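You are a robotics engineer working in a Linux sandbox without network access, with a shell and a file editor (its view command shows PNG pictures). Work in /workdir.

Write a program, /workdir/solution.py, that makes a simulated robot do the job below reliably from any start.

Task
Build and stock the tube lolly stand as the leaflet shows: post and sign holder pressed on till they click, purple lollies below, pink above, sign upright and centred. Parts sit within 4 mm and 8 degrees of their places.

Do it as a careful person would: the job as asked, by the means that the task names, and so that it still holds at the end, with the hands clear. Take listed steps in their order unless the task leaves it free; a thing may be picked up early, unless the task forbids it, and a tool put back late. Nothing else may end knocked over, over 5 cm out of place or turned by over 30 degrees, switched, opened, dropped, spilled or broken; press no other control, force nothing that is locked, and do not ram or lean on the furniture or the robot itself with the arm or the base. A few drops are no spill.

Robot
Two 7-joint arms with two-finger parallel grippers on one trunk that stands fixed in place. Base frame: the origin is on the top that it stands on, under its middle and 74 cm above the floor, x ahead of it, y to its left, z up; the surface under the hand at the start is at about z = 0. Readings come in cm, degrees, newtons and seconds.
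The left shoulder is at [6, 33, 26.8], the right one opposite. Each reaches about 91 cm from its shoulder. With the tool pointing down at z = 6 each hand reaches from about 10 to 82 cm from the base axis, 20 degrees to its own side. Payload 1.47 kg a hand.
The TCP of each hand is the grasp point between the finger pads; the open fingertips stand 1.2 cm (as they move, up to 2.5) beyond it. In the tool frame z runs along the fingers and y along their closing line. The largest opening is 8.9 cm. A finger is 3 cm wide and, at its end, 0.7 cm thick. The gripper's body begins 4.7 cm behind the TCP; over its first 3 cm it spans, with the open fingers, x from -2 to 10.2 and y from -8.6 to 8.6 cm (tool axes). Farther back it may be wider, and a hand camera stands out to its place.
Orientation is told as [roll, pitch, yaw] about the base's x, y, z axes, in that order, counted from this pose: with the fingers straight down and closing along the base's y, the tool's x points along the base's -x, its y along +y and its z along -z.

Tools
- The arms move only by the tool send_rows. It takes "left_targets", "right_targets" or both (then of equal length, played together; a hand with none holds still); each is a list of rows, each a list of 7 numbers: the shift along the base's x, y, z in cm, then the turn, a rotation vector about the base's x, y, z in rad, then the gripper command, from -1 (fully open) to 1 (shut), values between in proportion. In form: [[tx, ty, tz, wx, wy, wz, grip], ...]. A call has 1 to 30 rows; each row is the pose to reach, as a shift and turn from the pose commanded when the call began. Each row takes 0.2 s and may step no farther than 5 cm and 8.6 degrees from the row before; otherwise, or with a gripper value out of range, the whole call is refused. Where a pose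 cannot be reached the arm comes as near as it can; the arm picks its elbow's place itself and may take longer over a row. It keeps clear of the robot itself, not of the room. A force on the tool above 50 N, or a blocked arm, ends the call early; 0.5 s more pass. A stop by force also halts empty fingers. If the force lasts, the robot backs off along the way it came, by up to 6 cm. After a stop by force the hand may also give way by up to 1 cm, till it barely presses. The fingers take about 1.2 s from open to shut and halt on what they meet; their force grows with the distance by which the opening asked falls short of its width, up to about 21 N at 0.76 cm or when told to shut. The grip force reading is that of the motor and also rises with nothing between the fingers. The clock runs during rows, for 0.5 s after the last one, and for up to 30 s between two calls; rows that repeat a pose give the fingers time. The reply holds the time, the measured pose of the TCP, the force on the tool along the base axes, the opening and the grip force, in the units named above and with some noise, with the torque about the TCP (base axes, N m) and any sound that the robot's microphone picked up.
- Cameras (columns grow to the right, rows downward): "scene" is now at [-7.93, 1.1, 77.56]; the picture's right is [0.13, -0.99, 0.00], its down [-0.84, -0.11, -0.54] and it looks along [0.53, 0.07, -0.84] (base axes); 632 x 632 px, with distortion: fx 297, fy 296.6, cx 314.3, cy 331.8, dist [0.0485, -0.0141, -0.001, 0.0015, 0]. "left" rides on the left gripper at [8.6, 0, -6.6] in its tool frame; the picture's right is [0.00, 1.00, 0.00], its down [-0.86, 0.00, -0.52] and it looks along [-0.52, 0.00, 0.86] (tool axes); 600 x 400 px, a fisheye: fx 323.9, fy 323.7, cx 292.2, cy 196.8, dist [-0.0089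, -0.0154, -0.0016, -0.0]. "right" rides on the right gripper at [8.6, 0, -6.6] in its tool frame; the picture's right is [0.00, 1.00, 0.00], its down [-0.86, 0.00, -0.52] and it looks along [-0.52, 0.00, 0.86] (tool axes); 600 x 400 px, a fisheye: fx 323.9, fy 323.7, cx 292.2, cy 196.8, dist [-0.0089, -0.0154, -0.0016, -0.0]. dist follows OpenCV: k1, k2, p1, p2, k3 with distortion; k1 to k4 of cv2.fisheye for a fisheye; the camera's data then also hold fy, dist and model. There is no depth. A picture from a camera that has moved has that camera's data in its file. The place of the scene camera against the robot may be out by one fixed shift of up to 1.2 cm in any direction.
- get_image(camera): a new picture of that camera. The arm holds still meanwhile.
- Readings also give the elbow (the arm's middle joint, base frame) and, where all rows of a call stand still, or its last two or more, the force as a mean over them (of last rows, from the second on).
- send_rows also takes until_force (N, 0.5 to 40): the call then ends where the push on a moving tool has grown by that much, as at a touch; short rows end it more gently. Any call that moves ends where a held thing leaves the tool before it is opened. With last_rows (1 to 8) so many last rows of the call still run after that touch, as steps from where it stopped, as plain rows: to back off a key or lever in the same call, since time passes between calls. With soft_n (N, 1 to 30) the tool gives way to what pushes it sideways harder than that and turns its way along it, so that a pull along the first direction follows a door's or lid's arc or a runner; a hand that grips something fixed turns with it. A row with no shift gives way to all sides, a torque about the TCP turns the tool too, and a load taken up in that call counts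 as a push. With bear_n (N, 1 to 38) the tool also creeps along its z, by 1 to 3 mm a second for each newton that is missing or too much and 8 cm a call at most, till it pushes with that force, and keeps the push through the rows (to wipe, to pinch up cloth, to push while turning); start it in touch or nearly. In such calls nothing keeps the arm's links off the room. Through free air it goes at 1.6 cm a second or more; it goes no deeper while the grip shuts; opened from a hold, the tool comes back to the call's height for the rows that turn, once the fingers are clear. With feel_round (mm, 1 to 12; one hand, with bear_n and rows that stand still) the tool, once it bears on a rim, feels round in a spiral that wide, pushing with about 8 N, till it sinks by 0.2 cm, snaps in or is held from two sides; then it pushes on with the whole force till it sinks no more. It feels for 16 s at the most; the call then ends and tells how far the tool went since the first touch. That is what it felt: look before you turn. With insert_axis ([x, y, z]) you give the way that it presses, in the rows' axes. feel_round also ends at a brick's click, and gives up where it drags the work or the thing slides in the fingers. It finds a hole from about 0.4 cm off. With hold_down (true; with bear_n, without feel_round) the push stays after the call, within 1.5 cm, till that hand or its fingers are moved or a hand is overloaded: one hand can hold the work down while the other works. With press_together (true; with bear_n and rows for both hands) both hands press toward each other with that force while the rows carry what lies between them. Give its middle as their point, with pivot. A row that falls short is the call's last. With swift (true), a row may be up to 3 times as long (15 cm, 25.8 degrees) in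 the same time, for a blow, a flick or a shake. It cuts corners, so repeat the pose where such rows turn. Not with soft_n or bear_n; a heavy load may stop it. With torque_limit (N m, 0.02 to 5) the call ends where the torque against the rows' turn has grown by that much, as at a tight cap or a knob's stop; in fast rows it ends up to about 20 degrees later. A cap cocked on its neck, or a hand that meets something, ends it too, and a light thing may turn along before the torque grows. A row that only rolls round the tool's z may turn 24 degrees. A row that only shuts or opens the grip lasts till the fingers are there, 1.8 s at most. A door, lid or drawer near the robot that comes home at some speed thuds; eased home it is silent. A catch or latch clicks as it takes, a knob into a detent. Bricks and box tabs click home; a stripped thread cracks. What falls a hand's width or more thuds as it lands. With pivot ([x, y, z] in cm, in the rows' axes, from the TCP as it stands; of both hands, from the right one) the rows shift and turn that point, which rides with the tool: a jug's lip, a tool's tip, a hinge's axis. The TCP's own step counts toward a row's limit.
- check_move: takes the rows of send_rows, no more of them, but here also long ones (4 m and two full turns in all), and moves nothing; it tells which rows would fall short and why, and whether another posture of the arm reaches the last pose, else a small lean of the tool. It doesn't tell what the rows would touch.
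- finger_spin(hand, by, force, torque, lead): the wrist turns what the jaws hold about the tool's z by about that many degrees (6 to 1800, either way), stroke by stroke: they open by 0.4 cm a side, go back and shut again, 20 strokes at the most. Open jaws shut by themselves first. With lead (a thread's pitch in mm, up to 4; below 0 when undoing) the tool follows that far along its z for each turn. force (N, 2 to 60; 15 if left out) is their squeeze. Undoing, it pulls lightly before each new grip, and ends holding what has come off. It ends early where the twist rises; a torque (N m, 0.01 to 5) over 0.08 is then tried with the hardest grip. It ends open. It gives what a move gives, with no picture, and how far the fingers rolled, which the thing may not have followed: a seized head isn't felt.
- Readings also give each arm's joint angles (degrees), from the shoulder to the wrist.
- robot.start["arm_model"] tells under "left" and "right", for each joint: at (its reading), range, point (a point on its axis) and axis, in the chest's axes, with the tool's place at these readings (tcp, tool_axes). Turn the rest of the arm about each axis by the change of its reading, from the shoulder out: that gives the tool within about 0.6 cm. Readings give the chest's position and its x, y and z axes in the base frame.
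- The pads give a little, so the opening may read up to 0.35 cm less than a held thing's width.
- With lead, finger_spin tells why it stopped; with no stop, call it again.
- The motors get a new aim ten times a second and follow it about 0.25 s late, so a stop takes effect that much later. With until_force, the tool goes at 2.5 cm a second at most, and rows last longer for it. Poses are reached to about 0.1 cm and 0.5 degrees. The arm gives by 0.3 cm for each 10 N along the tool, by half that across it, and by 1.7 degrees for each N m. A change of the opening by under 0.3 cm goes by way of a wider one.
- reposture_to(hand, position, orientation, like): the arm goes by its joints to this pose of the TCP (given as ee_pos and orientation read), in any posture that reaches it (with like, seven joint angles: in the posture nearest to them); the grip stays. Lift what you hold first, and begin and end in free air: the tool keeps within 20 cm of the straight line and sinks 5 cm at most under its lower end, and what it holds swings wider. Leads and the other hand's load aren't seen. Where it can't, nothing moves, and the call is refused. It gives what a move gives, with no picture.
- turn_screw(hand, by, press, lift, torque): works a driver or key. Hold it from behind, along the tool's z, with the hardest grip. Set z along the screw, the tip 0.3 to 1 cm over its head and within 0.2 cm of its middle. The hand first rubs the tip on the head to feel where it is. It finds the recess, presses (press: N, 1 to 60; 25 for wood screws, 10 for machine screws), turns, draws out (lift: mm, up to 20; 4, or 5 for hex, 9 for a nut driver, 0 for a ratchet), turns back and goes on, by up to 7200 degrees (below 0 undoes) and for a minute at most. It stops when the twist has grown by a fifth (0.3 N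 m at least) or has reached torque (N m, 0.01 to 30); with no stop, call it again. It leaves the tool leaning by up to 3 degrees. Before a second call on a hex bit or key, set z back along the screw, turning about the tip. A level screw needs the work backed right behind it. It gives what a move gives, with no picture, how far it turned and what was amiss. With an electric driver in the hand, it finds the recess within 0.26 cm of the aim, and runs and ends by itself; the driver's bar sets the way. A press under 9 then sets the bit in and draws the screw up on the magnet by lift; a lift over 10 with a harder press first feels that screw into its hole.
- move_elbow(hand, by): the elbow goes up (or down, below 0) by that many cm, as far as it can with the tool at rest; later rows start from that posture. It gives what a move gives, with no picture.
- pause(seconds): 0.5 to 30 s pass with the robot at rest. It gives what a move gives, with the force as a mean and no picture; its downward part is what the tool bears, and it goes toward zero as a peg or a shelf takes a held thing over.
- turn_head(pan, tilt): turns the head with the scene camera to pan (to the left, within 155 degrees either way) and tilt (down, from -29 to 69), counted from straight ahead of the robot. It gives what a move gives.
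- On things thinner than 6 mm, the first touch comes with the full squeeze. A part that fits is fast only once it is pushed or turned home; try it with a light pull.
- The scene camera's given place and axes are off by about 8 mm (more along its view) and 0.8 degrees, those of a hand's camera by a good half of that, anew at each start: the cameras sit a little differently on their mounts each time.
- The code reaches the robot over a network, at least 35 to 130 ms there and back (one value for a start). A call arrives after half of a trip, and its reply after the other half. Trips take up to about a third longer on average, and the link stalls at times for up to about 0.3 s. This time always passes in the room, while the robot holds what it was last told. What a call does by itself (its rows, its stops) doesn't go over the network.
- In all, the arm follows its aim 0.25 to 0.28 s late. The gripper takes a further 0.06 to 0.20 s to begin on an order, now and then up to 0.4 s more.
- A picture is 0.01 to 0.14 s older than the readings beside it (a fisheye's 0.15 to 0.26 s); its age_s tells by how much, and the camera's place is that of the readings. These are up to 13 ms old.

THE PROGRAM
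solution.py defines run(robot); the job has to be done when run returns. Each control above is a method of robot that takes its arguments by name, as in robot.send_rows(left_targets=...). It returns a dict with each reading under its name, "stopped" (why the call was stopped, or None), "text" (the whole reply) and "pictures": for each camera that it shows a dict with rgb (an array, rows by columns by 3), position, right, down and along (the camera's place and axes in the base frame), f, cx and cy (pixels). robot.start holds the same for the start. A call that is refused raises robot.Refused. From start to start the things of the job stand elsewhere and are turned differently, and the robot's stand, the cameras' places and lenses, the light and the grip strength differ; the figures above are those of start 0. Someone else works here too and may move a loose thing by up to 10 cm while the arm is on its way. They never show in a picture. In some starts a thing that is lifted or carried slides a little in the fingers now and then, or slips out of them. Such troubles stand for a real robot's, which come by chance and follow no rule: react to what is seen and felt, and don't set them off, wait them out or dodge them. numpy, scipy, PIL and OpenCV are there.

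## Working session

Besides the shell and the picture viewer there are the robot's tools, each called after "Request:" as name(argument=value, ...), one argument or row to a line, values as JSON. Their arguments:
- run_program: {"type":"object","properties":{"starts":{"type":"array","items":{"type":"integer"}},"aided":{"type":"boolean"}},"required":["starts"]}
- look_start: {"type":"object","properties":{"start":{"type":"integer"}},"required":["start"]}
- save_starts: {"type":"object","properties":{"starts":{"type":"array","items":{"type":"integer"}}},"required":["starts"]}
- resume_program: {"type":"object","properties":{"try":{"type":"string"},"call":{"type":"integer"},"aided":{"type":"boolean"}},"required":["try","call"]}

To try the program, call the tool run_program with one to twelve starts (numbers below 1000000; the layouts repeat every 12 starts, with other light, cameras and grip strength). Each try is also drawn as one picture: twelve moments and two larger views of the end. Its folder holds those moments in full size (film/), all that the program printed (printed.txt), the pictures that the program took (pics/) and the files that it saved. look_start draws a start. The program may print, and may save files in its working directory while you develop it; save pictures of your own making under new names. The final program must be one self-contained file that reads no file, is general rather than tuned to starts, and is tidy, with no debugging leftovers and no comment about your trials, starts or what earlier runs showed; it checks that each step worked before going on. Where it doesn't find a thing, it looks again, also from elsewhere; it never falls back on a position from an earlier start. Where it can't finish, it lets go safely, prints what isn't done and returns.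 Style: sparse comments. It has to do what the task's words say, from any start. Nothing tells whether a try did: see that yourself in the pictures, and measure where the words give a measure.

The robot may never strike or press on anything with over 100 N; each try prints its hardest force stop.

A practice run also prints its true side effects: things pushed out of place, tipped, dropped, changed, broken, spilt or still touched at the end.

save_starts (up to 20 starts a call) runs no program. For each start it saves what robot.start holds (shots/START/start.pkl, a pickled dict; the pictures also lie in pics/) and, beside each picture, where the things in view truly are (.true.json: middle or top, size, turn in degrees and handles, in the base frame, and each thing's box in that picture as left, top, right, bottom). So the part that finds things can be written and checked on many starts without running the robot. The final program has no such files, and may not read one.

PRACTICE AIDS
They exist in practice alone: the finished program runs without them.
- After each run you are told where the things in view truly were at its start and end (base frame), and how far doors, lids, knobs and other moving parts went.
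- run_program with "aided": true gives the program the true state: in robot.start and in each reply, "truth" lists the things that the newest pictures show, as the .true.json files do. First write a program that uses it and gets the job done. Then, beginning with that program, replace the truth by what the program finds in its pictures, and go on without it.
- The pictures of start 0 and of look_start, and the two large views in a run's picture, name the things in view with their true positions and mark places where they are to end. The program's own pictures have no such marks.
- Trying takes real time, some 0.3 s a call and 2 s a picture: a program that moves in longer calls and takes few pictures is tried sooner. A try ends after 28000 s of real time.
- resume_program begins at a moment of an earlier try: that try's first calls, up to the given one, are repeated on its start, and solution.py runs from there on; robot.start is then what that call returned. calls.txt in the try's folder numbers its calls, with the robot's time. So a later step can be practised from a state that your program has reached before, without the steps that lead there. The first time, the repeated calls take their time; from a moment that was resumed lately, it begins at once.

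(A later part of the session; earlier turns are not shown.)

```bash
cd /workdir && cat src/a_geom.py src/a2_solid.py src/b_parts.py src/d_motion.py
```

```text
"""Builds and stocks the tube lolly stand in the leaflet's order. Lengths in cm, base frame."""
import functools
import itertools
import re
import time

import cv2
import numpy as np
from scipy.spatial.distance import cdist
from scipy.spatial.transform import Rotation

HANDS = ("left", "right")
UP = np.array([0.0, 0.0, 1.0])
TOOL_DOWN = np.diag([-1.0, 1.0, -1.0])


# ---------------------------------------------------------------- geometry

def unit(v):
    return v / np.maximum(np.linalg.norm(v, axis=-1, keepdims=True), 1e-9)


def turn(axis, degrees):
    c, s = np.cos(np.radians(degrees)), np.sin(np.radians(degrees))
    i, j = {"x": (1, 2), "y": (2, 0), "z": (0, 1)}[axis]
    m = np.eye(3)
    m[i, i], m[i, j], m[j, i], m[j, j] = c, -s, s, c
    return m


def frame(position=(0, 0, 0), rotation=None):
    m = np.eye(4)
    m[:3, 3] = position
    if rotation is not None:
        m[:3, :3] = rotation
    return m


def upright(x, y, z, yaw=0.0):
    return frame((x, y, z), turn("z", yaw))


def twist(v):
    """Frame from a shift and a rotation vector in degrees."""
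    return frame(v[:3], cv2.Rodrigues(np.radians(np.asarray(v[3:], float)))[0])


def inverse(m):
    return np.linalg.inv(m)


def apply(m, points):
    return np.asarray(points, float) @ m[:3, :3].T + m[:3, 3]


def shifted(m, by):
    return frame(m[:3, 3] + np.asarray(by, float), m[:3, :3])


def backed(m, by):
    return m @ frame((0, 0, -by))


def rotvec(rotation):
    return Rotation.from_matrix(rotation).as_rotvec()


def yaw_of(m):
    return np.degrees(np.arctan2(m[1, 0], m[0, 0]))


def lean_of(m):
    return np.degrees(np.arccos(np.clip(m[2, 2], -1, 1)))


def wrap(angle, period=360.0):
    return (angle + period / 2) % period - period / 2


def gap(a, b):
    """Distance and angle between two frames."""
    return (np.linalg.norm(a[:3, 3] - b[:3, 3]),
            np.degrees(np.linalg.norm(rotvec(a[:3, :3] @ b[:3, :3].T))))


def between(a, b, t):
    w = rotvec(b[:3, :3] @ a[:3, :3].T)
    return frame(a[:3, 3] + t * (b[:3, 3] - a[:3, 3]), cv2.Rodrigues(w * t)[0] @ a[:3, :3])



def axes_along(z, towards_x=(1.0, 0.013, 0.007)):
    z = unit(np.asarray(z, float))
    y = unit(np.cross(z, towards_x))
    return np.column_stack([np.cross(y, z), y, z])


def line_points(middle, axis, half, spacing):
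    """Rows of point, tangent and point again along a straight edge."""
    reach = half - 0.12
    steps = np.linspace(-reach, reach, 2 + int(2 * reach / spacing) if reach > 0.05 else 0)[:, None]
    tangent = np.eye(3)[axis] + 0 * steps
    return np.stack([middle + steps * tangent, tangent, middle + steps * tangent], 1)


@functools.cache
def fixed_edges(half, round_, bevel, spacing):
    if not round_:
        return np.vstack([line_points(np.insert(signs, axis, 0) * half, axis, half[axis], spacing)
                          for axis in range(3) for signs in itertools.product((-1, 1), repeat=2)])
    angle = np.linspace(0, 2 * np.pi, max(16, int(2 * np.pi * half[0] / spacing)), endpoint=False)
    out = np.c_[np.cos(angle), np.sin(angle), 0 * angle]
    rims = [(half[0] * out + end * half[2] * UP, bevel * (end > 0) * (out + UP)) for end in (-1, 1)]
    return np.vstack([np.stack([rim, np.cross(UP, out), rim - cut], 1) for rim, cut in rims])


class Solid:
    """A box, or a cylinder about its own z whose top may be bevelled."""

    def __init__(self, pose, half, round_=False, paint=None, bevel=0.0):
        self.centre, self.axes = pose[:3, 3], pose[:3, :3]
        self.pose, self.half, self.round, self.paint, self.bevel = pose, np.asarray(half, float), round_, paint, bevel

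    def moved(self, m):
        return Solid(m @ self.pose, self.half, self.round, self.paint, self.bevel)

    def local(self, points):
        return (points - self.centre) @ self.axes

    def distance(self, points):
        p = np.abs(self.local(points)).T
        d = np.array([np.hypot(p[0], p[1]) - self.half[0], p[2] - self.half[2]] if self.round else
                     [p[i] - self.half[i] for i in range(3)])
        return (np.sqrt((np.maximum(d, 0) ** 2).sum(0)) + np.minimum(d.max(0), 0)).T

    def hit(self, eye, rays, slack=0.0):
        """Range at which rays meet the solid, inf where they miss."""
        o, d, half = self.local(eye), self.axes.T @ rays.T + 1e-9, self.half + slack
        middle, span = -o[:, None] / d, np.abs(half[:, None] / d)
        if self.round:
            level = d[0] ** 2 + d[1] ** 2
            middle[:2] = -(o[:2] @ d[:2]) / level
            chord = middle[0] ** 2 - (o[:2] @ o[:2] - half[0] ** 2) / level
            span[:2] = np.sign(chord) * np.sqrt(np.abs(chord))
        enter, leave = (middle - span).max(0), (middle + span).min(0)
        return np.where((enter < leave) & (leave > 0), enter, np.inf)

    def upness(self, points):
        """Upward part of the surface's normal at points on it."""
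        p = self.local(points)
        face = (np.abs(p) - self.half).argmax(1)
        normal = np.eye(3)[face] * np.sign(p)
        if self.round:
            side = np.hypot(p[:, 0], p[:, 1]) - self.half[0] > np.abs(p[:, 2]) - self.half[2]
            normal = np.where(side[:, None], unit(p * (1, 1, 0)), np.sign(p) * UP)
        return normal @ self.axes[2]

    def edges(self, eye, spacing):
        """Points and tangents along the edges and the outline, and the points as a bevel leaves them."""
        rows, o = [fixed_edges(tuple(self.half), self.round, self.bevel, spacing)], self.local(eye)
        if self.round and np.hypot(o[0], o[1]) > self.half[0]:
            for side in (-1, 1):
                a = np.arctan2(o[1], o[0]) + side * np.arccos(self.half[0] / np.hypot(o[0], o[1]))
                rows.append(line_points(self.half[0] * np.array([np.cos(a), np.sin(a), 0]), 2, self.half[2], spacing))
        rows = np.vstack(rows) @ self.axes.T
        return rows[:, 0] + self.centre, rows[:, 1], rows[:, 2] + self.centre


def box(length, width, bottom, top, paint=None, x=0.0, y=0.0):
    return Solid(frame((x, y, (bottom + top) / 2)), (length / 2, width / 2, (top - bottom) / 2), False, paint)


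def cylinder(radius, bottom, top, paint=None, x=0.0, y=0.0, bevel=0.0):
    return Solid(frame((x, y, (bottom + top) / 2)), (radius, radius, (top - bottom) / 2), True, paint, bevel)


def rod(a, b, radius):
    a, b = np.asarray(a, float), np.asarray(b, float)
    return Solid(frame((a + b) / 2, axes_along(b - a)), (radius, radius, np.linalg.norm(b - a) / 2), True)


def distance_to(solids, points):
    return np.min([np.full(len(points), np.inf), *(s.distance(points) for s in solids)], 0)


def in_line(solids, eye, rays):
    """The solids that the rays come near."""
    if not solids or not len(rays):
        return []
    towards = np.array([s.centre for s in solids]) - eye
    sizes = np.linalg.norm([s.half for s in solids], axis=1) + 0.3
    along = np.maximum((towards @ rays.T).max(1), 0)
    return [s for s, near in zip(solids, (towards ** 2).sum(1) - along ** 2 < sizes ** 2) if near]


def first_hit(solids, eye, rays):
    """Index of the solid that each ray meets first (-1 for none), and how far the surface there faces up."""
    ranges = np.array([s.hit(eye, rays) for s in solids])
    index, upness = np.where(np.isfinite(ranges.min(0)), ranges.argmin(0), -1), np.zeros(len(rays))
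    for i in set(index) - {-1}:
        rows = index == i
        upness[rows] = solids[i].upness(eye + rays[rows] * ranges[i, rows, None])
    return index, upness

# ---------------------------------------------------------------- the things

LOLLIES = ("purple", "pink")
FIXTURES = ("leaflet", "tray", "block")
STOCK = {"leaflet": 1, "foot": 1, "tier": 1, "post": 1, "sign": 1, "tray": 2, "block": 1, "purple": 4, "pink": 4, "holder": 1}
FOOT_CUPS = [6.6 * turn("z", a)[:2, 0] for a in (0, 90, 180, 270)]
TIER_CUPS = [4.1 * turn("z", a)[:2, 0] for a in (45, 135, 225, 315)]


def cups(places, bottom, top):
    return [s for x, y in places
            for s in (cylinder(1.41, bottom, top, "teal", x, y), cylinder(1.2, top, top + 0.004, "hole", x, y))]


def lolly(colour, wrapper=None):
    return [cylinder(1.07, 5.25, 8.0, colour, bevel=0.07), cylinder(1.07, 0.0, 5.25, wrapper)]


SHAPES = {
    "foot": [cylinder(8.5, 0, 1.8, "teal"), box(2.64, 2.23, 1.8, 3.8, "teal"), box(1.68, 1.18, 3.8, 3.804, "hole")]
    + cups(FOOT_CUPS, 1.8, 3.2),
    "tier": [cylinder(5.66, 0, 0.4, "teal"), box(2.46, 2.05, 0.4, 2.4, "teal"), box(1.34, 0.88, 2.4, 2.404, "hole")]
    + cups(TIER_CUPS, 0.4, 1.8),
    "post": [box(1.6, 1.1, 0, 1.8, "teal"), cylinder(1.2, 1.8, 2.7, "teal"), cylinder(1.03, 2.7, 10.3, "teal"),
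             cylinder(1.3, 10.3, 10.6, "teal"), box(1.25, 0.83, 10.6, 14.65, "teal")],
    "holder": [box(2.0, 1.6, 0, 1.97, "cream"), cylinder(0.6, 1.97, 5.8, "cream"), box(4.0, 1.18, 5.8, 7.8, "cream")],
    "sign": [box(11, 0.004, *span, "teal", y=y) for span in ((4.02, 9), (0, 2.0)) for y in (-0.15, 0.15)] + [box(11, 0.296, 0, 9)],
    "purple": lolly("purple"),
    "pink": lolly("pink"),
    "leaflet": [Solid(frame((7.0, 0, 13.3), turn("y", 27.8)), (0.15, 21, 15), False, "paper")],
    "tray": [box(13.75, 13.75, 0, 0.4, "wood")]
    + [box(13.75, 0.4, 0.4, 2.2, "wood", y=6.68).moved(upright(0, 0, 0, yaw)) for yaw in (0, 90, 180, 270)],
    "block": [box(13, 6, 0, 0.8, "wood"), box(3.7, 3.3, 0.8, 2.6, "wood", x=-3.5), box(1.2, 0.8, 0.8, 2.3, "wood", x=3.5)],
    "rest": [box(8, 5, 0, 0.6, "wood"), box(8, 2.0, 0.6, 2.0, "wood")],
    "unseen": [box(200, 200, 0, 17), box(60, 200, 0, 27, x=76)],
}
SHAPES |= {kind + " plate": SHAPES[kind][:1] for kind in ("foot", "tier")} | {"held " + kind: lolly(kind, "any") for kind in LOLLIES}


@functools.cache
def outline_points(kind):
    points = np.vstack([s.edges(np.array([40.0, 3, 5]), 1.5)[0] for s in SHAPES[kind] if s.paint != "hole"])
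    return points[np.unique(np.round(points / 0.8), axis=0, return_index=True)[1]]


class Part:
    def __init__(self, kind, pose, seat=None):
        self.kind, self.pose, self.seat, self.lost = kind, pose, seat, False

    def solids(self):
        return [s.moved(self.pose) for s in SHAPES[self.kind] if s.paint != "hole"]


TRUNK = [cylinder(4.8, 0, 5.5), cylinder(3.6, 5.5, 9), box(17.5, 5.4, 8.6, 11, x=-1.9),
         rod((-1, 0, 10), (-13, 0, 70), 2.0), box(14, 16, 66, 86, x=-10)]


def finger_solids(tool, width):
    tip, half = fingertip(width), width / 2
    return [s.moved(tool) for side in (-1, 1) for s in (
        box(3.1, 0.7, tip - 4.3, tip, y=side * (half + 0.35)),
        box(2.0, 0.6, tip - 4.3, tip - 1.0, y=side * (half + 1.0)),
        box(2.8, 2.0, tip - 5.6, tip - 3.7, y=side * (half + 1.0)),
        box(2.8, 5.0, -6.5, tip - 4.9, y=side * (half + 2.5)))]


# ---------------------------------------------------------------- robot model

CAMERA_AT = np.array([8.6, 0.0, -6.6])
CAMERA_PITCH = 31.2


def tool_axes(yaw, pitch=0.0):
    """Tool whose camera faces `yaw`; a positive pitch swings the fingers back towards the camera."""
    return turn("z", yaw) @ turn("y", pitch) @ TOOL_DOWN


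def viewpoint(target, yaw, pitch, distance):
    """Tool pose from which the hand camera has `target` in the middle of its picture."""
    axes = tool_axes(yaw, pitch)
    along = axes @ turn("y", -CAMERA_PITCH)[:, 2]
    return frame(np.asarray(target, float) - distance * along - axes @ CAMERA_AT, axes)


def fingertip(width):
    """How far the fingertips stand beyond the TCP."""
    return np.sqrt(5.5 ** 2 - (width / 2 - 0.9) ** 2) - 3.0


def gripper_balls(width):
    """The gripper as balls (x, y, z, radius) in the tool frame."""
    tip, half = fingertip(width), width / 2
    knee = np.array([np.interp(width, [0, 4.5, 8.9], v) for v in ([4.4, 6.4, 7.8], [-4.2, -5.1, -6.6])])
    root = np.array([half + 1.1, tip - 4.5])
    balls = []
    for side in (-1, 1):
        balls += [(x, side * (half + 0.35), tip - z, 0.36) for x in (-1.2, -0.6, 0, 0.6, 1.2) for z in (0.35, 0.9)]
        balls += [(x, side * (half + 0.65), tip - z, 0.68) for x in (-0.95, 0, 0.95) for z in (1.65, 2.6, 3.6)]
        for t in np.linspace(0, 1, 5):
            y, z = root + t * (knee - root)
            balls += [(x * (1 - t), side * y, z, 0.95) for x in (-0.7, 0.7)]
    balls += [(x, y, -6.0, 1.5) for x in (-1, 1) for y in (-4, -2, 0, 2, 4)]
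    balls += [(0, y, -8.8, 3.2) for y in (-2.4, 0, 2.4)]
    balls += [(0, y, -12.5, 3.9) for y in (-1.4, 1.4)]
    balls += [(0, 0, -17, 5.2), (-3.8, 0, -9, 2.3), (-3.8, 0, -11, 2.3), (6, 0, -10.5, 1.5)]
    balls += [(9.0, y, -7.8, 2.1) for y in (-0.8, 0.8)]
    return np.array(balls)


class Chain:
    """Kinematics of one arm, for batches of joint angles in degrees."""

    # Balls round the right arm's links when it points straight up: link, place from the shoulder, radius.
    LINKS = np.array(
        [(1, 0, 0, 0, 5.5), (2, 0, 7, 0, 5.3), (2, 0, 8, 6, 4.7), (2, 0, 6.5, 12, 4.9), (2, 0, 1.5, 14, 5),
         (2, 0, 0, 19, 4.8), (3, 2, 0, 24, 5), (3, 5.2, 0, 29.3, 5.5), (4, 5.2, -7, 29.3, 5.2), (4, 2, -8, 35, 4.5),
         (4, -1, -6.5, 40, 4.7), (4, -2.5, -1.5, 42, 4.8), (4, -2.5, 0, 47, 4.5), (5, -2.5, 0, 52, 4.5),
         (5, -2.5, 3, 57, 4.6), (5, -2.5, 5.5, 63.5, 4.6), (6, -2.5, -1, 63.5, 4.8), (6, -10.1, 0, 62, 4.8),
         (6, -10.1, 0, 67, 4.5)])

    def __init__(self, start, hand):
        model, chest = start["arm_model"][hand], np.array(start["chest position"], float)
        self.at, self.limits = np.array(model["at"], float), np.array(model["range"], float)
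        self.points, self.axes = np.array(model["point"]) + chest, unit(np.array(model["axis"], float))
        self.cross = np.array([np.cross(np.eye(3), a) for a in self.axes])
        self.tool = frame(np.array(model["tcp"]) + chest, Rotation.from_matrix(np.array(model["tool_axes"]).T).as_matrix())
        self.shoulder, self.sense = self.points[0], np.sign(self.axes[0, 2])
        stretched = self.links(np.zeros((1, 7)))[0]
        self.ball_link = self.LINKS[:, 0].astype(int) - 1
        self.ball_at = np.array([inverse(stretched[j]) @ np.r_[self.shoulder + b[1:4] * (1, self.sense, 1), 1]
                                 for j, b in zip(self.ball_link, self.LINKS)])

    def links(self, q):
        angle = np.radians(q - self.at)[..., None, None]
        rotation = np.eye(3) + np.sin(angle) * self.cross + (1 - np.cos(angle)) * (self.cross @ self.cross)
        m = np.zeros((len(q), 7, 4, 4))
        m[..., :3, :3], m[..., 3, 3] = rotation, 1
        m[..., :3, 3] = self.points - np.einsum("njab,jb->nja", rotation, self.points)
        for j in range(1, 7):
            m[:, j] = m[:, j - 1] @ m[:, j]
        return m

    def forward(self, q):
        return self.links(np.atleast_2d(q))[:, 6] @ self.tool

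    def balls(self, q, tool_balls):
        """Centres of the links' balls and of the balls that ride on the tool."""
        m = self.links(q)
        tool = m[:, 6] @ self.tool
        return (np.einsum("nbij,bj->nbi", m[:, self.ball_link], self.ball_at)[..., :3],
                np.einsum("nij,bj->nbi", tool[:, :3, :3], tool_balls[:, :3]) + tool[:, None, :3, 3])

    def solve(self, poses, seed=None):
        """Elbow-up joint angles for tool poses, and which of them are reached inside the limits."""
        poses = np.asarray(poses).reshape(-1, 4, 4)
        if seed is None:
            q = np.tile([0.0, -10, 0, 110, 0, 70, 0], (len(poses), 1))
            wrist = poses[:, :3, 3] - 22 * poses[:, :3, 2] - self.shoulder
            q[:, 0] = self.sense * np.degrees(np.arctan2(wrist[:, 1], wrist[:, 0]))
            spin = np.swapaxes(self.forward(q)[:, :3, :3], 1, 2) @ poses[:, :3, :3]
            roll = np.arctan2(spin[:, 1, 0] - spin[:, 0, 1], spin[:, 0, 0] + spin[:, 1, 1])
            q[:, 6] = np.degrees(roll) * np.sign(self.axes[6] @ self.tool[:3, 2])
        else:
            q = np.broadcast_to(seed, (len(poses), 7)).copy()
        miss, busy = np.ones(len(q)), np.arange(len(q))
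        for _ in range(40):
            m = self.links(q[busy])
            tool = m[:, 6] @ self.tool
            error = np.c_[(poses[busy, :3, 3] - tool[:, :3, 3]) / 30,
                          rotvec(poses[busy, :3, :3] @ np.swapaxes(tool[:, :3, :3], 1, 2))]
            axes = np.einsum("njab,jb->nja", m[..., :3, :3], self.axes)
            pivots = np.einsum("njab,jb->nja", m[..., :3, :3], self.points) + m[..., :3, 3]
            jac = np.concatenate([np.cross(axes, tool[:, None, :3, 3] - pivots) / 30, axes], 2)
            if seed is None:
                jac[:, 2] = 0
            step = jac @ np.linalg.solve(np.swapaxes(jac, 1, 2) @ jac + 2e-4 * np.eye(6), error[..., None])
            step = np.degrees(step[..., 0])
            miss[busy] = np.linalg.norm(error, axis=1)
            q[busy] += step * np.minimum(1, 25 / (np.abs(step).max(1, keepdims=True) + 1e-9))
            busy = busy[miss[busy] > 3e-4]
            if not len(busy):
                break
        if seed is None:
            q[:, [0, 4, 6]] = wrap(q[:, [0, 4, 6]])
        inside = ((q > self.limits[:, 0] + 5) & (q < self.limits[:, 1] - 5)).all(1)
        return q, inside & (miss < 2e-3)
```

```bash
cd /workdir && cat src/c_vision.py src/c_zsearch.py
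```

```text
# ---------------------------------------------------------------- pictures

def ramp(x, low, high):
    return np.clip((x - low) / (high - low), 0, 1)


def sample(image, uv):
    flat = np.asarray(uv, np.float32).reshape(-1, uv.shape[-2], 2)
    return cv2.remap(image, flat, None, cv2.INTER_LINEAR, borderMode=cv2.BORDER_CONSTANT)


class Camera:
    """What a run learns about one hand camera: the error of its mount and the table's colour in it."""

    def __init__(self):
        self.mount, self.tints = np.eye(4), []


class View:
    """A fisheye picture with its camera's place."""

    def __init__(self, picture, camera, screens):
        axes = np.array([picture[k] for k in ("right", "down", "along")], float).T
        self.told = frame(picture["position"], Rotation.from_matrix(axes).as_matrix())
        self.focal, self.centre = np.array([picture["f"], picture["fy"]]), np.array([picture["cx"], picture["cy"]])
        self.lens, self.camera, self.screens = [float(k) for k in picture["dist"][:4]], camera, screens
        self.rgb = np.asarray(picture["rgb"])[..., :3]
        self.size = np.array(self.rgb.shape[1::-1])
        self.cache = {}

    @property
    def pose(self):
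        return self.told @ self.camera.mount

    def bend(self, angle):
        a, k = np.minimum(angle, 1.3) ** 2, self.lens
        return 1 + a * (k[0] + a * (k[1] + a * (k[2] + a * k[3])))

    def pixels(self, local):
        radius = np.hypot(local[..., 0], local[..., 1]) + 1e-6
        angle = np.arctan2(radius, local[..., 2])
        scale = (angle * self.bend(angle) / radius)[..., None]
        return local[..., :2] * scale * self.focal.astype(local.dtype) + self.centre.astype(local.dtype)

    def project(self, points):
        return self.pixels(apply(inverse(self.pose), points))

    def rays(self, uv):
        m = (np.asarray(uv, float) - self.centre) / self.focal
        angle = bent = np.linalg.norm(m, axis=-1) + 1e-9
        for _ in range(5):
            angle = bent / self.bend(angle)
        return np.concatenate([m * (np.sin(angle) / bent)[..., None], np.cos(angle)[..., None]], -1) @ self.pose[:3, :3].T

    def shows(self, uv, border=4):
        return ((uv > border) & (uv < self.size - 1 - border)).all(-1) & (np.linalg.norm(uv - self.centre, axis=-1) < 315)

    def kept(self, name, make):
        if name not in self.cache:
            self.cache[name] = make()
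        return self.cache[name]

    def sharp(self):
        return self.kept("sharp", lambda: cv2.GaussianBlur(self.rgb.astype(np.float32), (0, 0), 0.7))

    def raw_tint(self):
        """Log of red over green, of blue over green, and of green."""
        def make():
            c = np.log(cv2.GaussianBlur(self.rgb.astype(np.float32), (0, 0), 1.0) + 4)
            return np.dstack([c[..., 0] - c[..., 1], c[..., 2] - c[..., 1], c[..., 1]])
        return self.kept("raw", make)

    def tint(self):
        return self.raw_tint() - np.median(self.camera.tints, 0).astype(np.float32)

    def learn_table(self):
        grid = np.mgrid[0:60:2, -44:56:2, 0:1].reshape(3, -1).T
        uv = self.project(grid)
        self.camera.tints.append(np.median(sample(self.raw_tint(), uv[self.shows(uv)])[0], 0))

    def colour(self, paint):
        """How much each pixel looks like that paint, from 0 to 1."""
        def make():
            red, blue, light = self.tint().transpose(2, 0, 1)
            lit = ramp(light, -2.4, -1.9)
            if paint == "teal":
                return ramp(-red, 0.12, 0.4) * ramp(-np.abs(blue - 0.03), -0.4, -0.25) * lit
            if paint in ("purple", "pink"):
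                hue = np.degrees(np.arctan2(blue, red))
                fit = ramp(hue, 41, 48) * ramp(-hue, -95, -80) if paint == "purple" else ramp(-hue, -47, -40) * ramp(hue, 10, 20)
                return fit * ramp(np.hypot(red, blue), 0.22, 0.5) * lit
            if paint == "wood":
                return ramp(red, 0.08, 0.16) * ramp(-blue, 0.06, 0.14) * ramp(-red, -0.6, -0.45) * lit
            if paint == "paper":
                return ramp(blue - red, 0.05, 0.11) * ramp(light, -1.0, -0.7) * ramp(-np.hypot(red, blue), -0.36, -0.28)
            if paint == "wrapper":
                return ramp(blue + red, 0.03, 0.2) * ramp(blue, -0.04, 0.0) * lit
            plain = ((np.abs(red) < 0.09) & (np.abs(blue) < 0.12) & (light > -1)).astype(np.float32)
            yellow = cv2.GaussianBlur(-blue - red, (0, 0), 1.0)
            yellow, bright = (x - cv2.blur(x * plain, (81, 81)) / (cv2.blur(plain, (81, 81)) + 0.05) for x in (yellow, light))
            yellow += 0.06 * ramp(bright, 0.07, 0.35)
            return ramp(yellow, 0.025, 0.08) * ramp(-np.abs(red - 0.02), -0.15, -0.09) * ramp(-blue, 0.01, 0.05) * ramp(light, -1.3, -1)
        return self.kept(paint, lambda: make().astype(np.float32))

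    def open_pixels(self):
        """1 where neither the fingers nor the robot's columns are in the picture."""
        def make():
            uv = np.mgrid[0:self.size[1]:4, 0:self.size[0]:4][::-1].transpose(1, 2, 0) + 1.5
            rays, free = self.rays(uv).reshape(-1, 3), self.shows(uv, 0)
            for solid in in_line(self.screens, self.pose[:3, 3], rays):
                free &= np.isinf(solid.hit(self.pose[:3, 3], rays, 0.25)).reshape(free.shape)
            return cv2.resize(free.astype(np.float32), tuple(self.size))
        return self.kept("open", make)


# ---------------------------------------------------------------- fitting shapes to edges

class Edges:
    """The edges that a part should show in a view, and where the picture has them."""

    def __init__(self, view, kind, pose, reach, others=()):
        self.view, eye = view, view.pose[:3, 3]
        own = [s.moved(pose) for s in SHAPES[kind]]
        spacing = round(max(np.linalg.norm(own[0].centre - eye) / 70, 0.04 * own[0].half.max(), 0.2), 1)
        points, tangents, bevelled = (np.vstack(a) for a in zip(*(s.edges(eye, spacing) for s in own if s.paint or kind in LOLLIES)))
        ranges, sight = np.linalg.norm(points - eye, axis=1), unit(points - eye)
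        solids = own + in_line(others, eye, sight)
        seen = view.shows(view.project(points), reach + 3) & (np.abs((tangents * sight).sum(1)) < 0.97)
        for solid in solids:
            if solid.paint != "hole":
                seen &= solid.hit(eye, sight, -0.02) > ranges - 0.05
        for screen in in_line(view.screens, eye, sight):
            seen &= screen.hit(eye, sight, 0.08 + reach * 0.01) > ranges - 0.05
        points, tangents, bevelled, sight = points[seen], tangents[seen], bevelled[seen], sight[seen]

        # What lies just to either side of each edge tells whether it shows, and how.
        across = unit(np.cross(tangents, sight))
        beside = unit(np.vstack([points - 0.05 * across, points + 0.05 * across]) - eye)
        index, upness = (a.reshape(2, -1) for a in first_hit(solids, eye, beside))
        paint = np.array([s.paint or "" for s in solids] + [""])[index]
        shade = np.where(paint == "hole", -2, upness)
        paint = np.where(paint == "hole", "teal", paint)
        mine = (index >= 0) & (index < len(own))
        telling = np.where(mine.all(0) | (mine & (paint != "")).any(0), mine & (paint != ""), mine[::-1] & (paint == "teal"))
        outline = paint[0] != paint[1]
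        crease = ~outline & np.isin(paint[0], ("teal", "cream")) & (np.abs(shade[0] - shade[1]) > 0.45)
        flip = np.where(outline, ~telling[0], shade[1] > shade[0])
        keep = telling.any(0) & (outline | crease)

        points, across = bevelled[keep], (across * np.where(flip, -1, 1)[:, None])[keep]
        self.local, self.outline = apply(inverse(pose), points), outline[keep]
        self.expected = view.project(points)
        along = unit(view.project(points + 0.01 * tangents[keep]) - self.expected)
        self.normal = along[:, ::-1] * (1, -1)
        self.normal *= np.sign(((view.project(points + 0.01 * across) - self.expected) * self.normal).sum(1))[:, None]
        self.weight, self.found = np.zeros(len(points)), self.expected
        if len(points):
            self.search(np.where(flip, paint[1], paint[0])[keep], reach)

    def search(self, paints, reach):
        step = 0.5 if reach < 8 else 1.0
        offsets = np.arange(-reach - 2, reach + 2.01, step)
        uv = self.expected[:, None] + offsets[:, None] * self.normal[:, None]
        along = self.normal[:, None, ::-1] * (1, -1)
        rgb = sum(sample(self.view.sharp(), uv + k * along) for k in (-1, 0, 1)) / 3
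        slope = np.gradient(rgb, step, axis=1) / (rgb.mean((1, 2), keepdims=True) + 10)
        strength = np.where(self.outline[:, None], np.linalg.norm(slope, axis=2) / 1.7, -slope.mean(2))
        gate = np.ones_like(strength)
        for paint in set(paints) - {"any"}:
            rows = paints == paint
            image = self.view.colour(paint)
            inner, outer = (sample(image, uv[rows] + k * self.normal[rows, None]) for k in (-2.5, 2.5))
            floor = 0.15 * (paint == "cream")
            gate[rows] = np.maximum(np.where(self.outline[rows, None], inner - 0.8 * outer, inner), floor)
        merit = np.sqrt(np.clip(strength, 0, 0.25)) * gate * np.exp(-0.7 * (offsets / reach) ** 2)
        peak = (strength[:, 1:-1] >= strength[:, :-2]) & (strength[:, 1:-1] > strength[:, 2:])
        merit = merit[:, 1:-1] * peak * (np.abs(offsets[1:-1]) <= reach)
        i, j = np.arange(len(merit)), merit.argmax(1) + 1
        a, b, c = strength[i, j - 1], strength[i, j], strength[i, j + 1]
        offset = offsets[j] + step * np.clip((a - c) / (2 * (a - 2 * b + c) - 1e-9), -0.5, 0.5)
        self.found = self.expected + offset[:, None] * self.normal
        self.weight = ramp(b, 0.012, 0.05) * ramp(gate[i, j], 0.05, 0.5) * (merit.max(1) > 0)

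    def misfit(self, pose, eye):
        uv = self.view.pixels(apply(inverse(eye) @ pose, self.local))
        return ((uv - self.found) * self.normal).sum(1)


class Fit:
    """Robust least squares of edge misfits. `scene(x)` lists (view, camera pose, kind, part pose)."""

    def __init__(self, scene, spread, reaches, others=(), on_round=None):
        spread = np.append(spread, 0.4)  # the last unknown is by how many pixels blur swells an outline
        x = np.zeros(len(spread))
        for reach in reaches:
            if on_round:
                on_round(x[:-1])
            edges = [Edges(view, kind, pose, reach, others) for view, _, kind, pose in scene(x[:-1])]
            trust = np.concatenate([e.weight for e in edges])
            outline = np.concatenate([e.outline for e in edges])

            def misfit(y):
                return np.concatenate([e.misfit(pose, eye) for e, (_, eye, _, pose) in zip(edges, scene(y[:-1]))]) + y[-1] * outline

            r = misfit(x)
            jac = np.column_stack([(misfit(x + 1e-3 * d) - r) / 1e-3 for d in np.eye(len(x))])
            start, noise = x.copy(), max(1.0, reach / 2.5)
            for soft in np.geomspace(reach, max(0.5, reach / 5), 5):
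                w = trust / (1 + ((r + jac @ (x - start)) / soft) ** 2) / noise ** 2
                info = jac.T @ (jac * w[:, None]) + np.diag(spread ** -2.0)
                x = start - np.linalg.solve(info, jac.T @ (w * r) + start / spread ** 2)
        agree = trust * np.exp(-0.5 * (misfit(x) / 1.0) ** 2)
        cuts = np.cumsum([len(e.weight) for e in edges])[:-1]
        self.x, self.error = x[:-1], np.sqrt(np.diag(np.linalg.inv(info)))[:-1]
        self.count, self.agreeing = len(agree), agree.sum()
        self.support = self.agreeing / max(self.count, 25)
        self.each = [a.sum() / max(len(a), 15) for a in np.split(agree, cuts)]
        self.edges = edges


def middle_of(kind):
    """The middle of what is seen best of a part."""
    return np.mean([s.pose[:3, 3] for s in SHAPES[kind] if s.paint], 0)


def fit_part(views, kind, pose, spread, reaches, others=(), about=None):
    """Refine a pose. `spread` is the doubt about shifts (cm) and turns (degrees) in the frame `about`."""
    about = pose @ frame(middle_of(kind)) if about is None else about
    spread = np.array(spread, float)
    free, rest, eyes = spread > 0, inverse(about) @ pose, [v.pose for v in views]

    def place(x):
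        full = np.zeros(6)
        full[free] = x
        return about @ twist(full) @ rest

    def scene(x):
        placed = place(x)
        return [(view, eye, kind, placed) for view, eye in zip(views, eyes)]

    fit = Fit(scene, spread[free], reaches, others)
    fit.pose = place(fit.x)
    return fit


def views_of(views, point, most=6):
    """The views that show a point best."""
    def clear(view):
        uv = view.project(point)
        return view.shows(uv, 15) and sample(view.open_pixels(), uv[None])[0, 0] > 0.5
    return sorted(filter(clear, views), key=lambda v: np.linalg.norm(v.pose[:3, 3] - point))[:most]


def table_edge(views, side):
    """The y at which the first long line runs along the table on one side, or None."""
    ys, xs = side * np.arange(44, 80, 0.5), np.arange(14, 56, 1.0)
    grid = np.stack(np.broadcast_arrays(xs, ys[:, None], 0.0), -1)
    steps, counts = np.zeros((len(ys) - 2, len(xs))), np.full((len(ys) - 2, len(xs)), 1e-3)
    for view in views:
        uv = view.project(grid)
        light = sample(view.raw_tint()[..., 2], uv)
        seen = (sample(view.open_pixels(), uv) > 0.99) & (np.abs(view.pose[1, 3] - ys[:, None]) < 45)
        seen = seen[2:] & seen[:-2]
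        steps += np.abs(light[2:] - light[:-2]) * seen
        counts += seen
    lines = np.nonzero(np.percentile(steps / counts, 35, axis=1) > 0.07)[0]
    return ys[lines[0] + 1] if len(lines) else None


# ---------------------------------------------------------------- finding things

def silhouette(view, solids, grow=2):
    mask = np.zeros(view.size[::-1], np.uint8)
    for solid in solids:
        uv = view.project(solid.edges(view.pose[:3, 3], 2.5)[0])
        if view.shows(uv, -30).any():
            cv2.fillConvexPoly(mask, cv2.convexHull(np.round(uv).astype(np.int32)), 1)
    return cv2.dilate(mask, np.ones((2 * grow + 1,) * 2, np.uint8))


@functools.cache
def probes(kind, count=90):
    """Points inside a part's main paint, and points a little outside it."""
    solids = [s for s in SHAPES[kind] if s.paint == SHAPES[kind][0].paint]
    if kind == "sign":
        solids = [box(11, 0.3, 4, 9), box(11, 0.3, 0, 2)]
    span = np.array([s.pose[:3, 3] + k * (np.abs(s.pose[:3, :3]) @ s.half + 2) for s in solids for k in (-1, 1)])
    points = np.random.default_rng(0).uniform(span.min(0), span.max(0), (30000, 3))
    away = distance_to(solids, points)
    inside, around = points[away < 0][:count], points[(away > 0.9) & (away < 1.8)]
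    if kind in ("foot", "tier", "tray", "block"):
        inside, around = points[(away < 0) & (points[:, 2] < 1.8)][:count], around[(around[:, 2] > 0) & (around[:, 2] < 1)]
    elif kind in ("sign", "leaflet"):
        around = around[np.abs(solids[0].local(around)[:, np.argmin(solids[0].half)]) < 0.5]
    return inside[np.argsort(inside[:, 2])], around[:count]


def rests(kind, fallen):
    """The ways a part may stand, or lie when it has fallen."""
    def turned(poses, period, step):
        return [upright(0, 0, 0, yaw) @ pose for pose in poses for yaw in range(0, period, step)]

    def lying(height, roll=0, slope=0):
        return frame((0, 0, height), turn("y", 90 - slope) @ turn("z", roll))

    if kind == "holder":
        return turned([frame((0, 0, 0.3))], 180, 20) + turned(
            [lying(0.8, 90, -2), lying(1.6, 90, -8), lying(0.8, 90, 15), lying(2.6, 90), lying(1.0, 0, 9), lying(2.0)], 360, 12)
    if kind in LOLLIES:
        return turned([lying(z, 0, slope) for z, slope in ((1.1, 0), (1.3, 15), (3.6, -20), (2.9, 0))], 360, 15) if fallen \
            else [frame((0, 0, z)) for z in (0.2, 1.8)]
    if kind == "post":
        return turned([lying(z, 0, slope) for z, slope in ((1.2, 0), (0.8, 10), (3.2, -10), (3, 0), (1, 25), (6, -22))], 360, 8) \
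            if fallen else [frame((0, 0, 0.8))]
    if kind == "sign":
        leaning = [frame((0, 0, z), turn("x", lean)) for z, lean in ((0.2, 90), (2.2, 90), (2.4, 104))]
        leaning += [frame((0, 0, 0.2), turn("x", lean)) @ frame((0, 0, rise), turn("y", roll))
                    for lean in (75, 55, 35, 12) for roll, rise in ((0, 0), (90, 5.5), (-90, 5.5), (180, 9))]
        return turned(leaning, 360, 8) if fallen else turned([frame((0, 0, 0.6))], 180, 6)
    if kind == "tier" and fallen:
        return turned([frame((0, 0, 5.7 * np.sin(np.radians(lean))), turn("y", lean)) for lean in (12, 25, 45)], 360, 20) \
            + [frame((0, 0, 2.2)), frame((0, 0, 2.4), turn("y", 180))]
    if kind == "leaflet":
        return [upright(0, 0, 0, yaw) for yaw in range(-15, 16, 3)]
    return turned([np.eye(4)], {"tray": 90, "block": 360}.get(kind, 1), 10)


def floor_under(point, solids):
    """Height of what a thing at this point stands on."""
    start = point + 0.5 * UP
    drops = [s.hit(start, -UP[None])[0] for s in solids]
    return max([0.0] + [start[2] - d for d in drops if d > 0])


def refit(views, kind, pose, others, doubt=0.5, reaches=(9, 5, 3, 2)):
    """A part that stands stays on its floor; one that leans or lies may be anyhow."""
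    spin = 0 if kind in LOLLIES else 15
    if lean_of(pose) > 1:
        fit = fit_part(views, kind, pose, doubt * np.array([1, 1, 1, 15, 15, spin]), reaches, others)
        fit.pose = shifted(fit.pose, max(0.0, -apply(fit.pose, outline_points(kind))[:, 2].min()) * UP)
        return fit
    height = pose[2, 3] if kind in ("post", "sign") else floor_under(pose[:3, 3], others)
    return fit_part(views, kind, upright(*pose[:2, 3], height, yaw_of(pose)), doubt * np.array([1, 1, 0, 0, 0, spin]), reaches, others)


def news(fit, views, part, others):
    """A part keeps its known pose unless the fit suits the views clearly better."""
    known = fit_part(views, part.kind, part.pose, np.zeros(6), (2,), others)
    return fit.pose if fit.support > 1.25 * known.support + 0.03 else part.pose


def best_spin(views, kind, pose, others):
    """Fit a part whose turn about its own axis is not known well."""
    def best(start, yaws, reaches):
        return max((refit(views, kind, start @ upright(0, 0, 0, yaw), others, 0.4, reaches) for yaw in yaws), key=lambda f: f.agreeing)

    if kind == "leaflet":
        return refit(views, kind, pose, others, 1.5, (24, 12, 6, 3))
    if kind == "post":
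        return best(refit(views, kind, pose, others).pose, range(-80, 81, 20), (4, 2))
    if kind in ("foot", "tier"):
        plate = refit(views, kind + " plate", pose, others).pose
        return best(best(plate, range(-40, 41, 10), (5, 2)).pose, (0, 90), (2,))
    return refit(views, kind, pose, others)


def wrapper_seen(views, pose):
    """How well the views show a lolly's printed wrapper where the pose puts it."""
    points = apply(pose, [(x, 0.5 * y, z) for z in np.arange(0.8, 4.3, 0.4) for x in (-0.4, 0.4) for y in (-1, 0, 1)])
    return np.mean([sample(v.colour("wrapper"), v.project(points)).mean() for v in views])


class Search:
    """Finds parts by the share of the views that see their paint in each half-centimetre cell."""

    CELL = 0.5

    def __init__(self, views, low, high, floor=0.0):
        self.views, self.floor, self.corner = views, floor, np.r_[low, floor + 0.25]
        self.size = (*np.ceil((np.asarray(high) - low) / self.CELL).astype(int), 32)

    def maps(self):
        """The pixel of each cell in each view."""
        cells = np.indices(self.size, np.float32).reshape(3, self.size[0], -1).transpose(1, 2, 0)
        cells = cells * np.float32(self.CELL) + self.corner.astype(np.float32)
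        backs = [inverse(view.pose).astype(np.float32) for view in self.views]
        return [np.round(v.pixels(cells @ b[:3, :3].T + b[:3, 3])).astype(np.int16) for v, b in zip(self.views, backs)]

    def share(self, paint, known):
        """Pixels that known things of that paint account for have no vote."""
        total = np.zeros((*self.maps[0].shape[:2], 2), np.float32)
        for view, uv in zip(self.views, self.maps):
            spare = 1 - silhouette(view, [s for s in known if s.paint in (paint, "paper", None if paint == "cream" else paint)])
            beside_fingers = ramp(view.tint()[..., 2], -1.6, -1.2) * (paint not in ("paper", "cream"))
            vote = view.colour(paint) * np.maximum(view.open_pixels(), beside_fingers) * spare
            ballots = np.dstack([vote, np.maximum(vote, view.open_pixels() * np.maximum(spare, 0.15))])
            total += cv2.remap(ballots.astype(np.float32), uv, None, cv2.INTER_NEAREST)
        return (total[..., 0] / (total[..., 1] + 0.7)).reshape(self.size)

    def guesses(self, kind, share, poses, most):
        """Each pose, slid over the table, is scored by its paint inside less its paint around."""
        inside, around = probes(kind)
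        anchor = inside[np.linalg.norm(inside - inside.mean(0) - 0.3 * UP, axis=1).argmin()]
        seeds_at = [np.argwhere(share[:, :, level] > 0.2) for level in range(self.size[2])]
        found = []
        for pose in (shifted(p, self.floor * UP) for p in poses):
            origin = apply(pose, anchor)
            seeds = seeds_at[int(np.clip(round((origin[2] - self.corner[2]) / self.CELL), 0, self.size[2] - 1))]
            score = np.zeros(len(seeds))
            for points, sign in ((inside, 1), (around, -1)):
                cells = np.round((apply(pose, points) - (*origin[:2], self.corner[2])) / self.CELL).astype(int)
                cells = cells[(cells[:, 2] >= 0) & (cells[:, 2] < self.size[2])]
                i, j = (np.clip(seeds[:, None, k] + cells[:, k], 0, self.size[k] - 1) for k in (0, 1))
                score += sign * share[i, j, cells[:, 2]].sum(1) / max(len(cells), 1)
            for k in np.argsort(-score)[:3 if len(poses) > 20 else 100]:
                if score[k] > 0.1:
                    found.append((score[k], shifted(pose, (*(seeds[k] * self.CELL + self.corner[:2] - origin[:2]), 0))))
        found = sorted(found, key=lambda f: -f[0])[:600]
        if kind in LOLLIES and len(poses) > 20:
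            found = sorted(((s + wrapper_seen(self.views_of(kind, p), p) - 0.2, p) for s, p in found[:100] if self.views_of(kind, p)),
                           key=lambda f: -f[0])
        chosen = []
        for score, pose in found:
            if score > 0.6 * found[0][0] and len(chosen) < most and all(differ(kind, pose, other, 1.2, 20) for _, other in chosen):
                chosen.append((score, pose))
        return chosen

    def views_of(self, kind, pose):
        return self.views if kind == "leaflet" else views_of(self.views, apply(pose, middle_of(kind)), 5)

    def find(self, kind, known):
        """The fit that best accounts for paint that the known things leave over, or None."""
        share, fits = self.share(SHAPES[kind][0].paint, known), []
        for fallen in (False, True) if kind in ("tier", "post", "sign", *LOLLIES) else (False,):
            for score, pose in self.guesses(kind, share, rests(kind, fallen), 8 if fallen or kind == "holder" else 3):
                views = self.views_of(kind, pose)
                if len(views) > 1:
                    fit = best_spin(views, kind, pose, known)
                    fit.merit = fit.agreeing / (fit.count + 60) + 0.5 * score
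                    vacant = distance_to(known, apply(fit.pose, [middle_of(kind)]))[0] > -0.3
                    if kind in FIXTURES or vacant and sorted(fit.each)[-2] > 0.1:
                        fits.append(fit)
            if any(f.support > 0.45 for f in fits):
                break
        return max((f for f in fits if f.support > (0.1 if kind in FIXTURES else 0.25)), key=lambda f: f.merit, default=None)


def differ(kind, a, b, distance, degrees):
    """Whether two poses of a part are apart by more than that, its symmetry aside."""
    turned = a[:3, :3].T @ b[:3, :3]
    spin = 0 if kind in LOLLIES else abs(wrap(yaw_of(turned), 180))
    return np.linalg.norm(apply(a, middle_of(kind)) - apply(b, middle_of(kind))) > distance or max(lean_of(turned), spin) > degrees


def calibrate(views, parts, reaches, others=()):
    """Fit the cameras' mounts together with the places of parts that stand flat."""
    cameras = list(dict.fromkeys(v.camera for v in views))
    mounts = [c.mount for c in cameras]
    pairs = [(v, i) for i, part in enumerate(parts) for c in cameras
             for v in views_of([v for v in views if v.camera is c], part.pose[:3, 3], 9)]

    def unpack(x):
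        return ({c: m @ twist(x[6 * i:6 * i + 6]) for i, (c, m) in enumerate(zip(cameras, mounts))},
                [p.pose @ upright(a, b, 0, yaw) for p, (a, b, yaw) in zip(parts, x[6 * len(cameras):].reshape(-1, 3))])

    def scene(x):
        mount, poses = unpack(x)
        return [(v, v.told @ mount[v.camera], parts[i].kind, poses[i]) for v, i in pairs]

    def adopt(x):
        for camera, mount in unpack(x)[0].items():
            camera.mount = mount

    fit = Fit(scene, [0.4, 0.4, 0.4, 0.6, 0.6, 0.6] * len(cameras) + [1, 1, 5] * len(parts), reaches, others, adopt)
    adopt(fit.x)
    for part, pose in zip(parts, unpack(fit.x)[1]):
        part.pose = pose
    return fit
```

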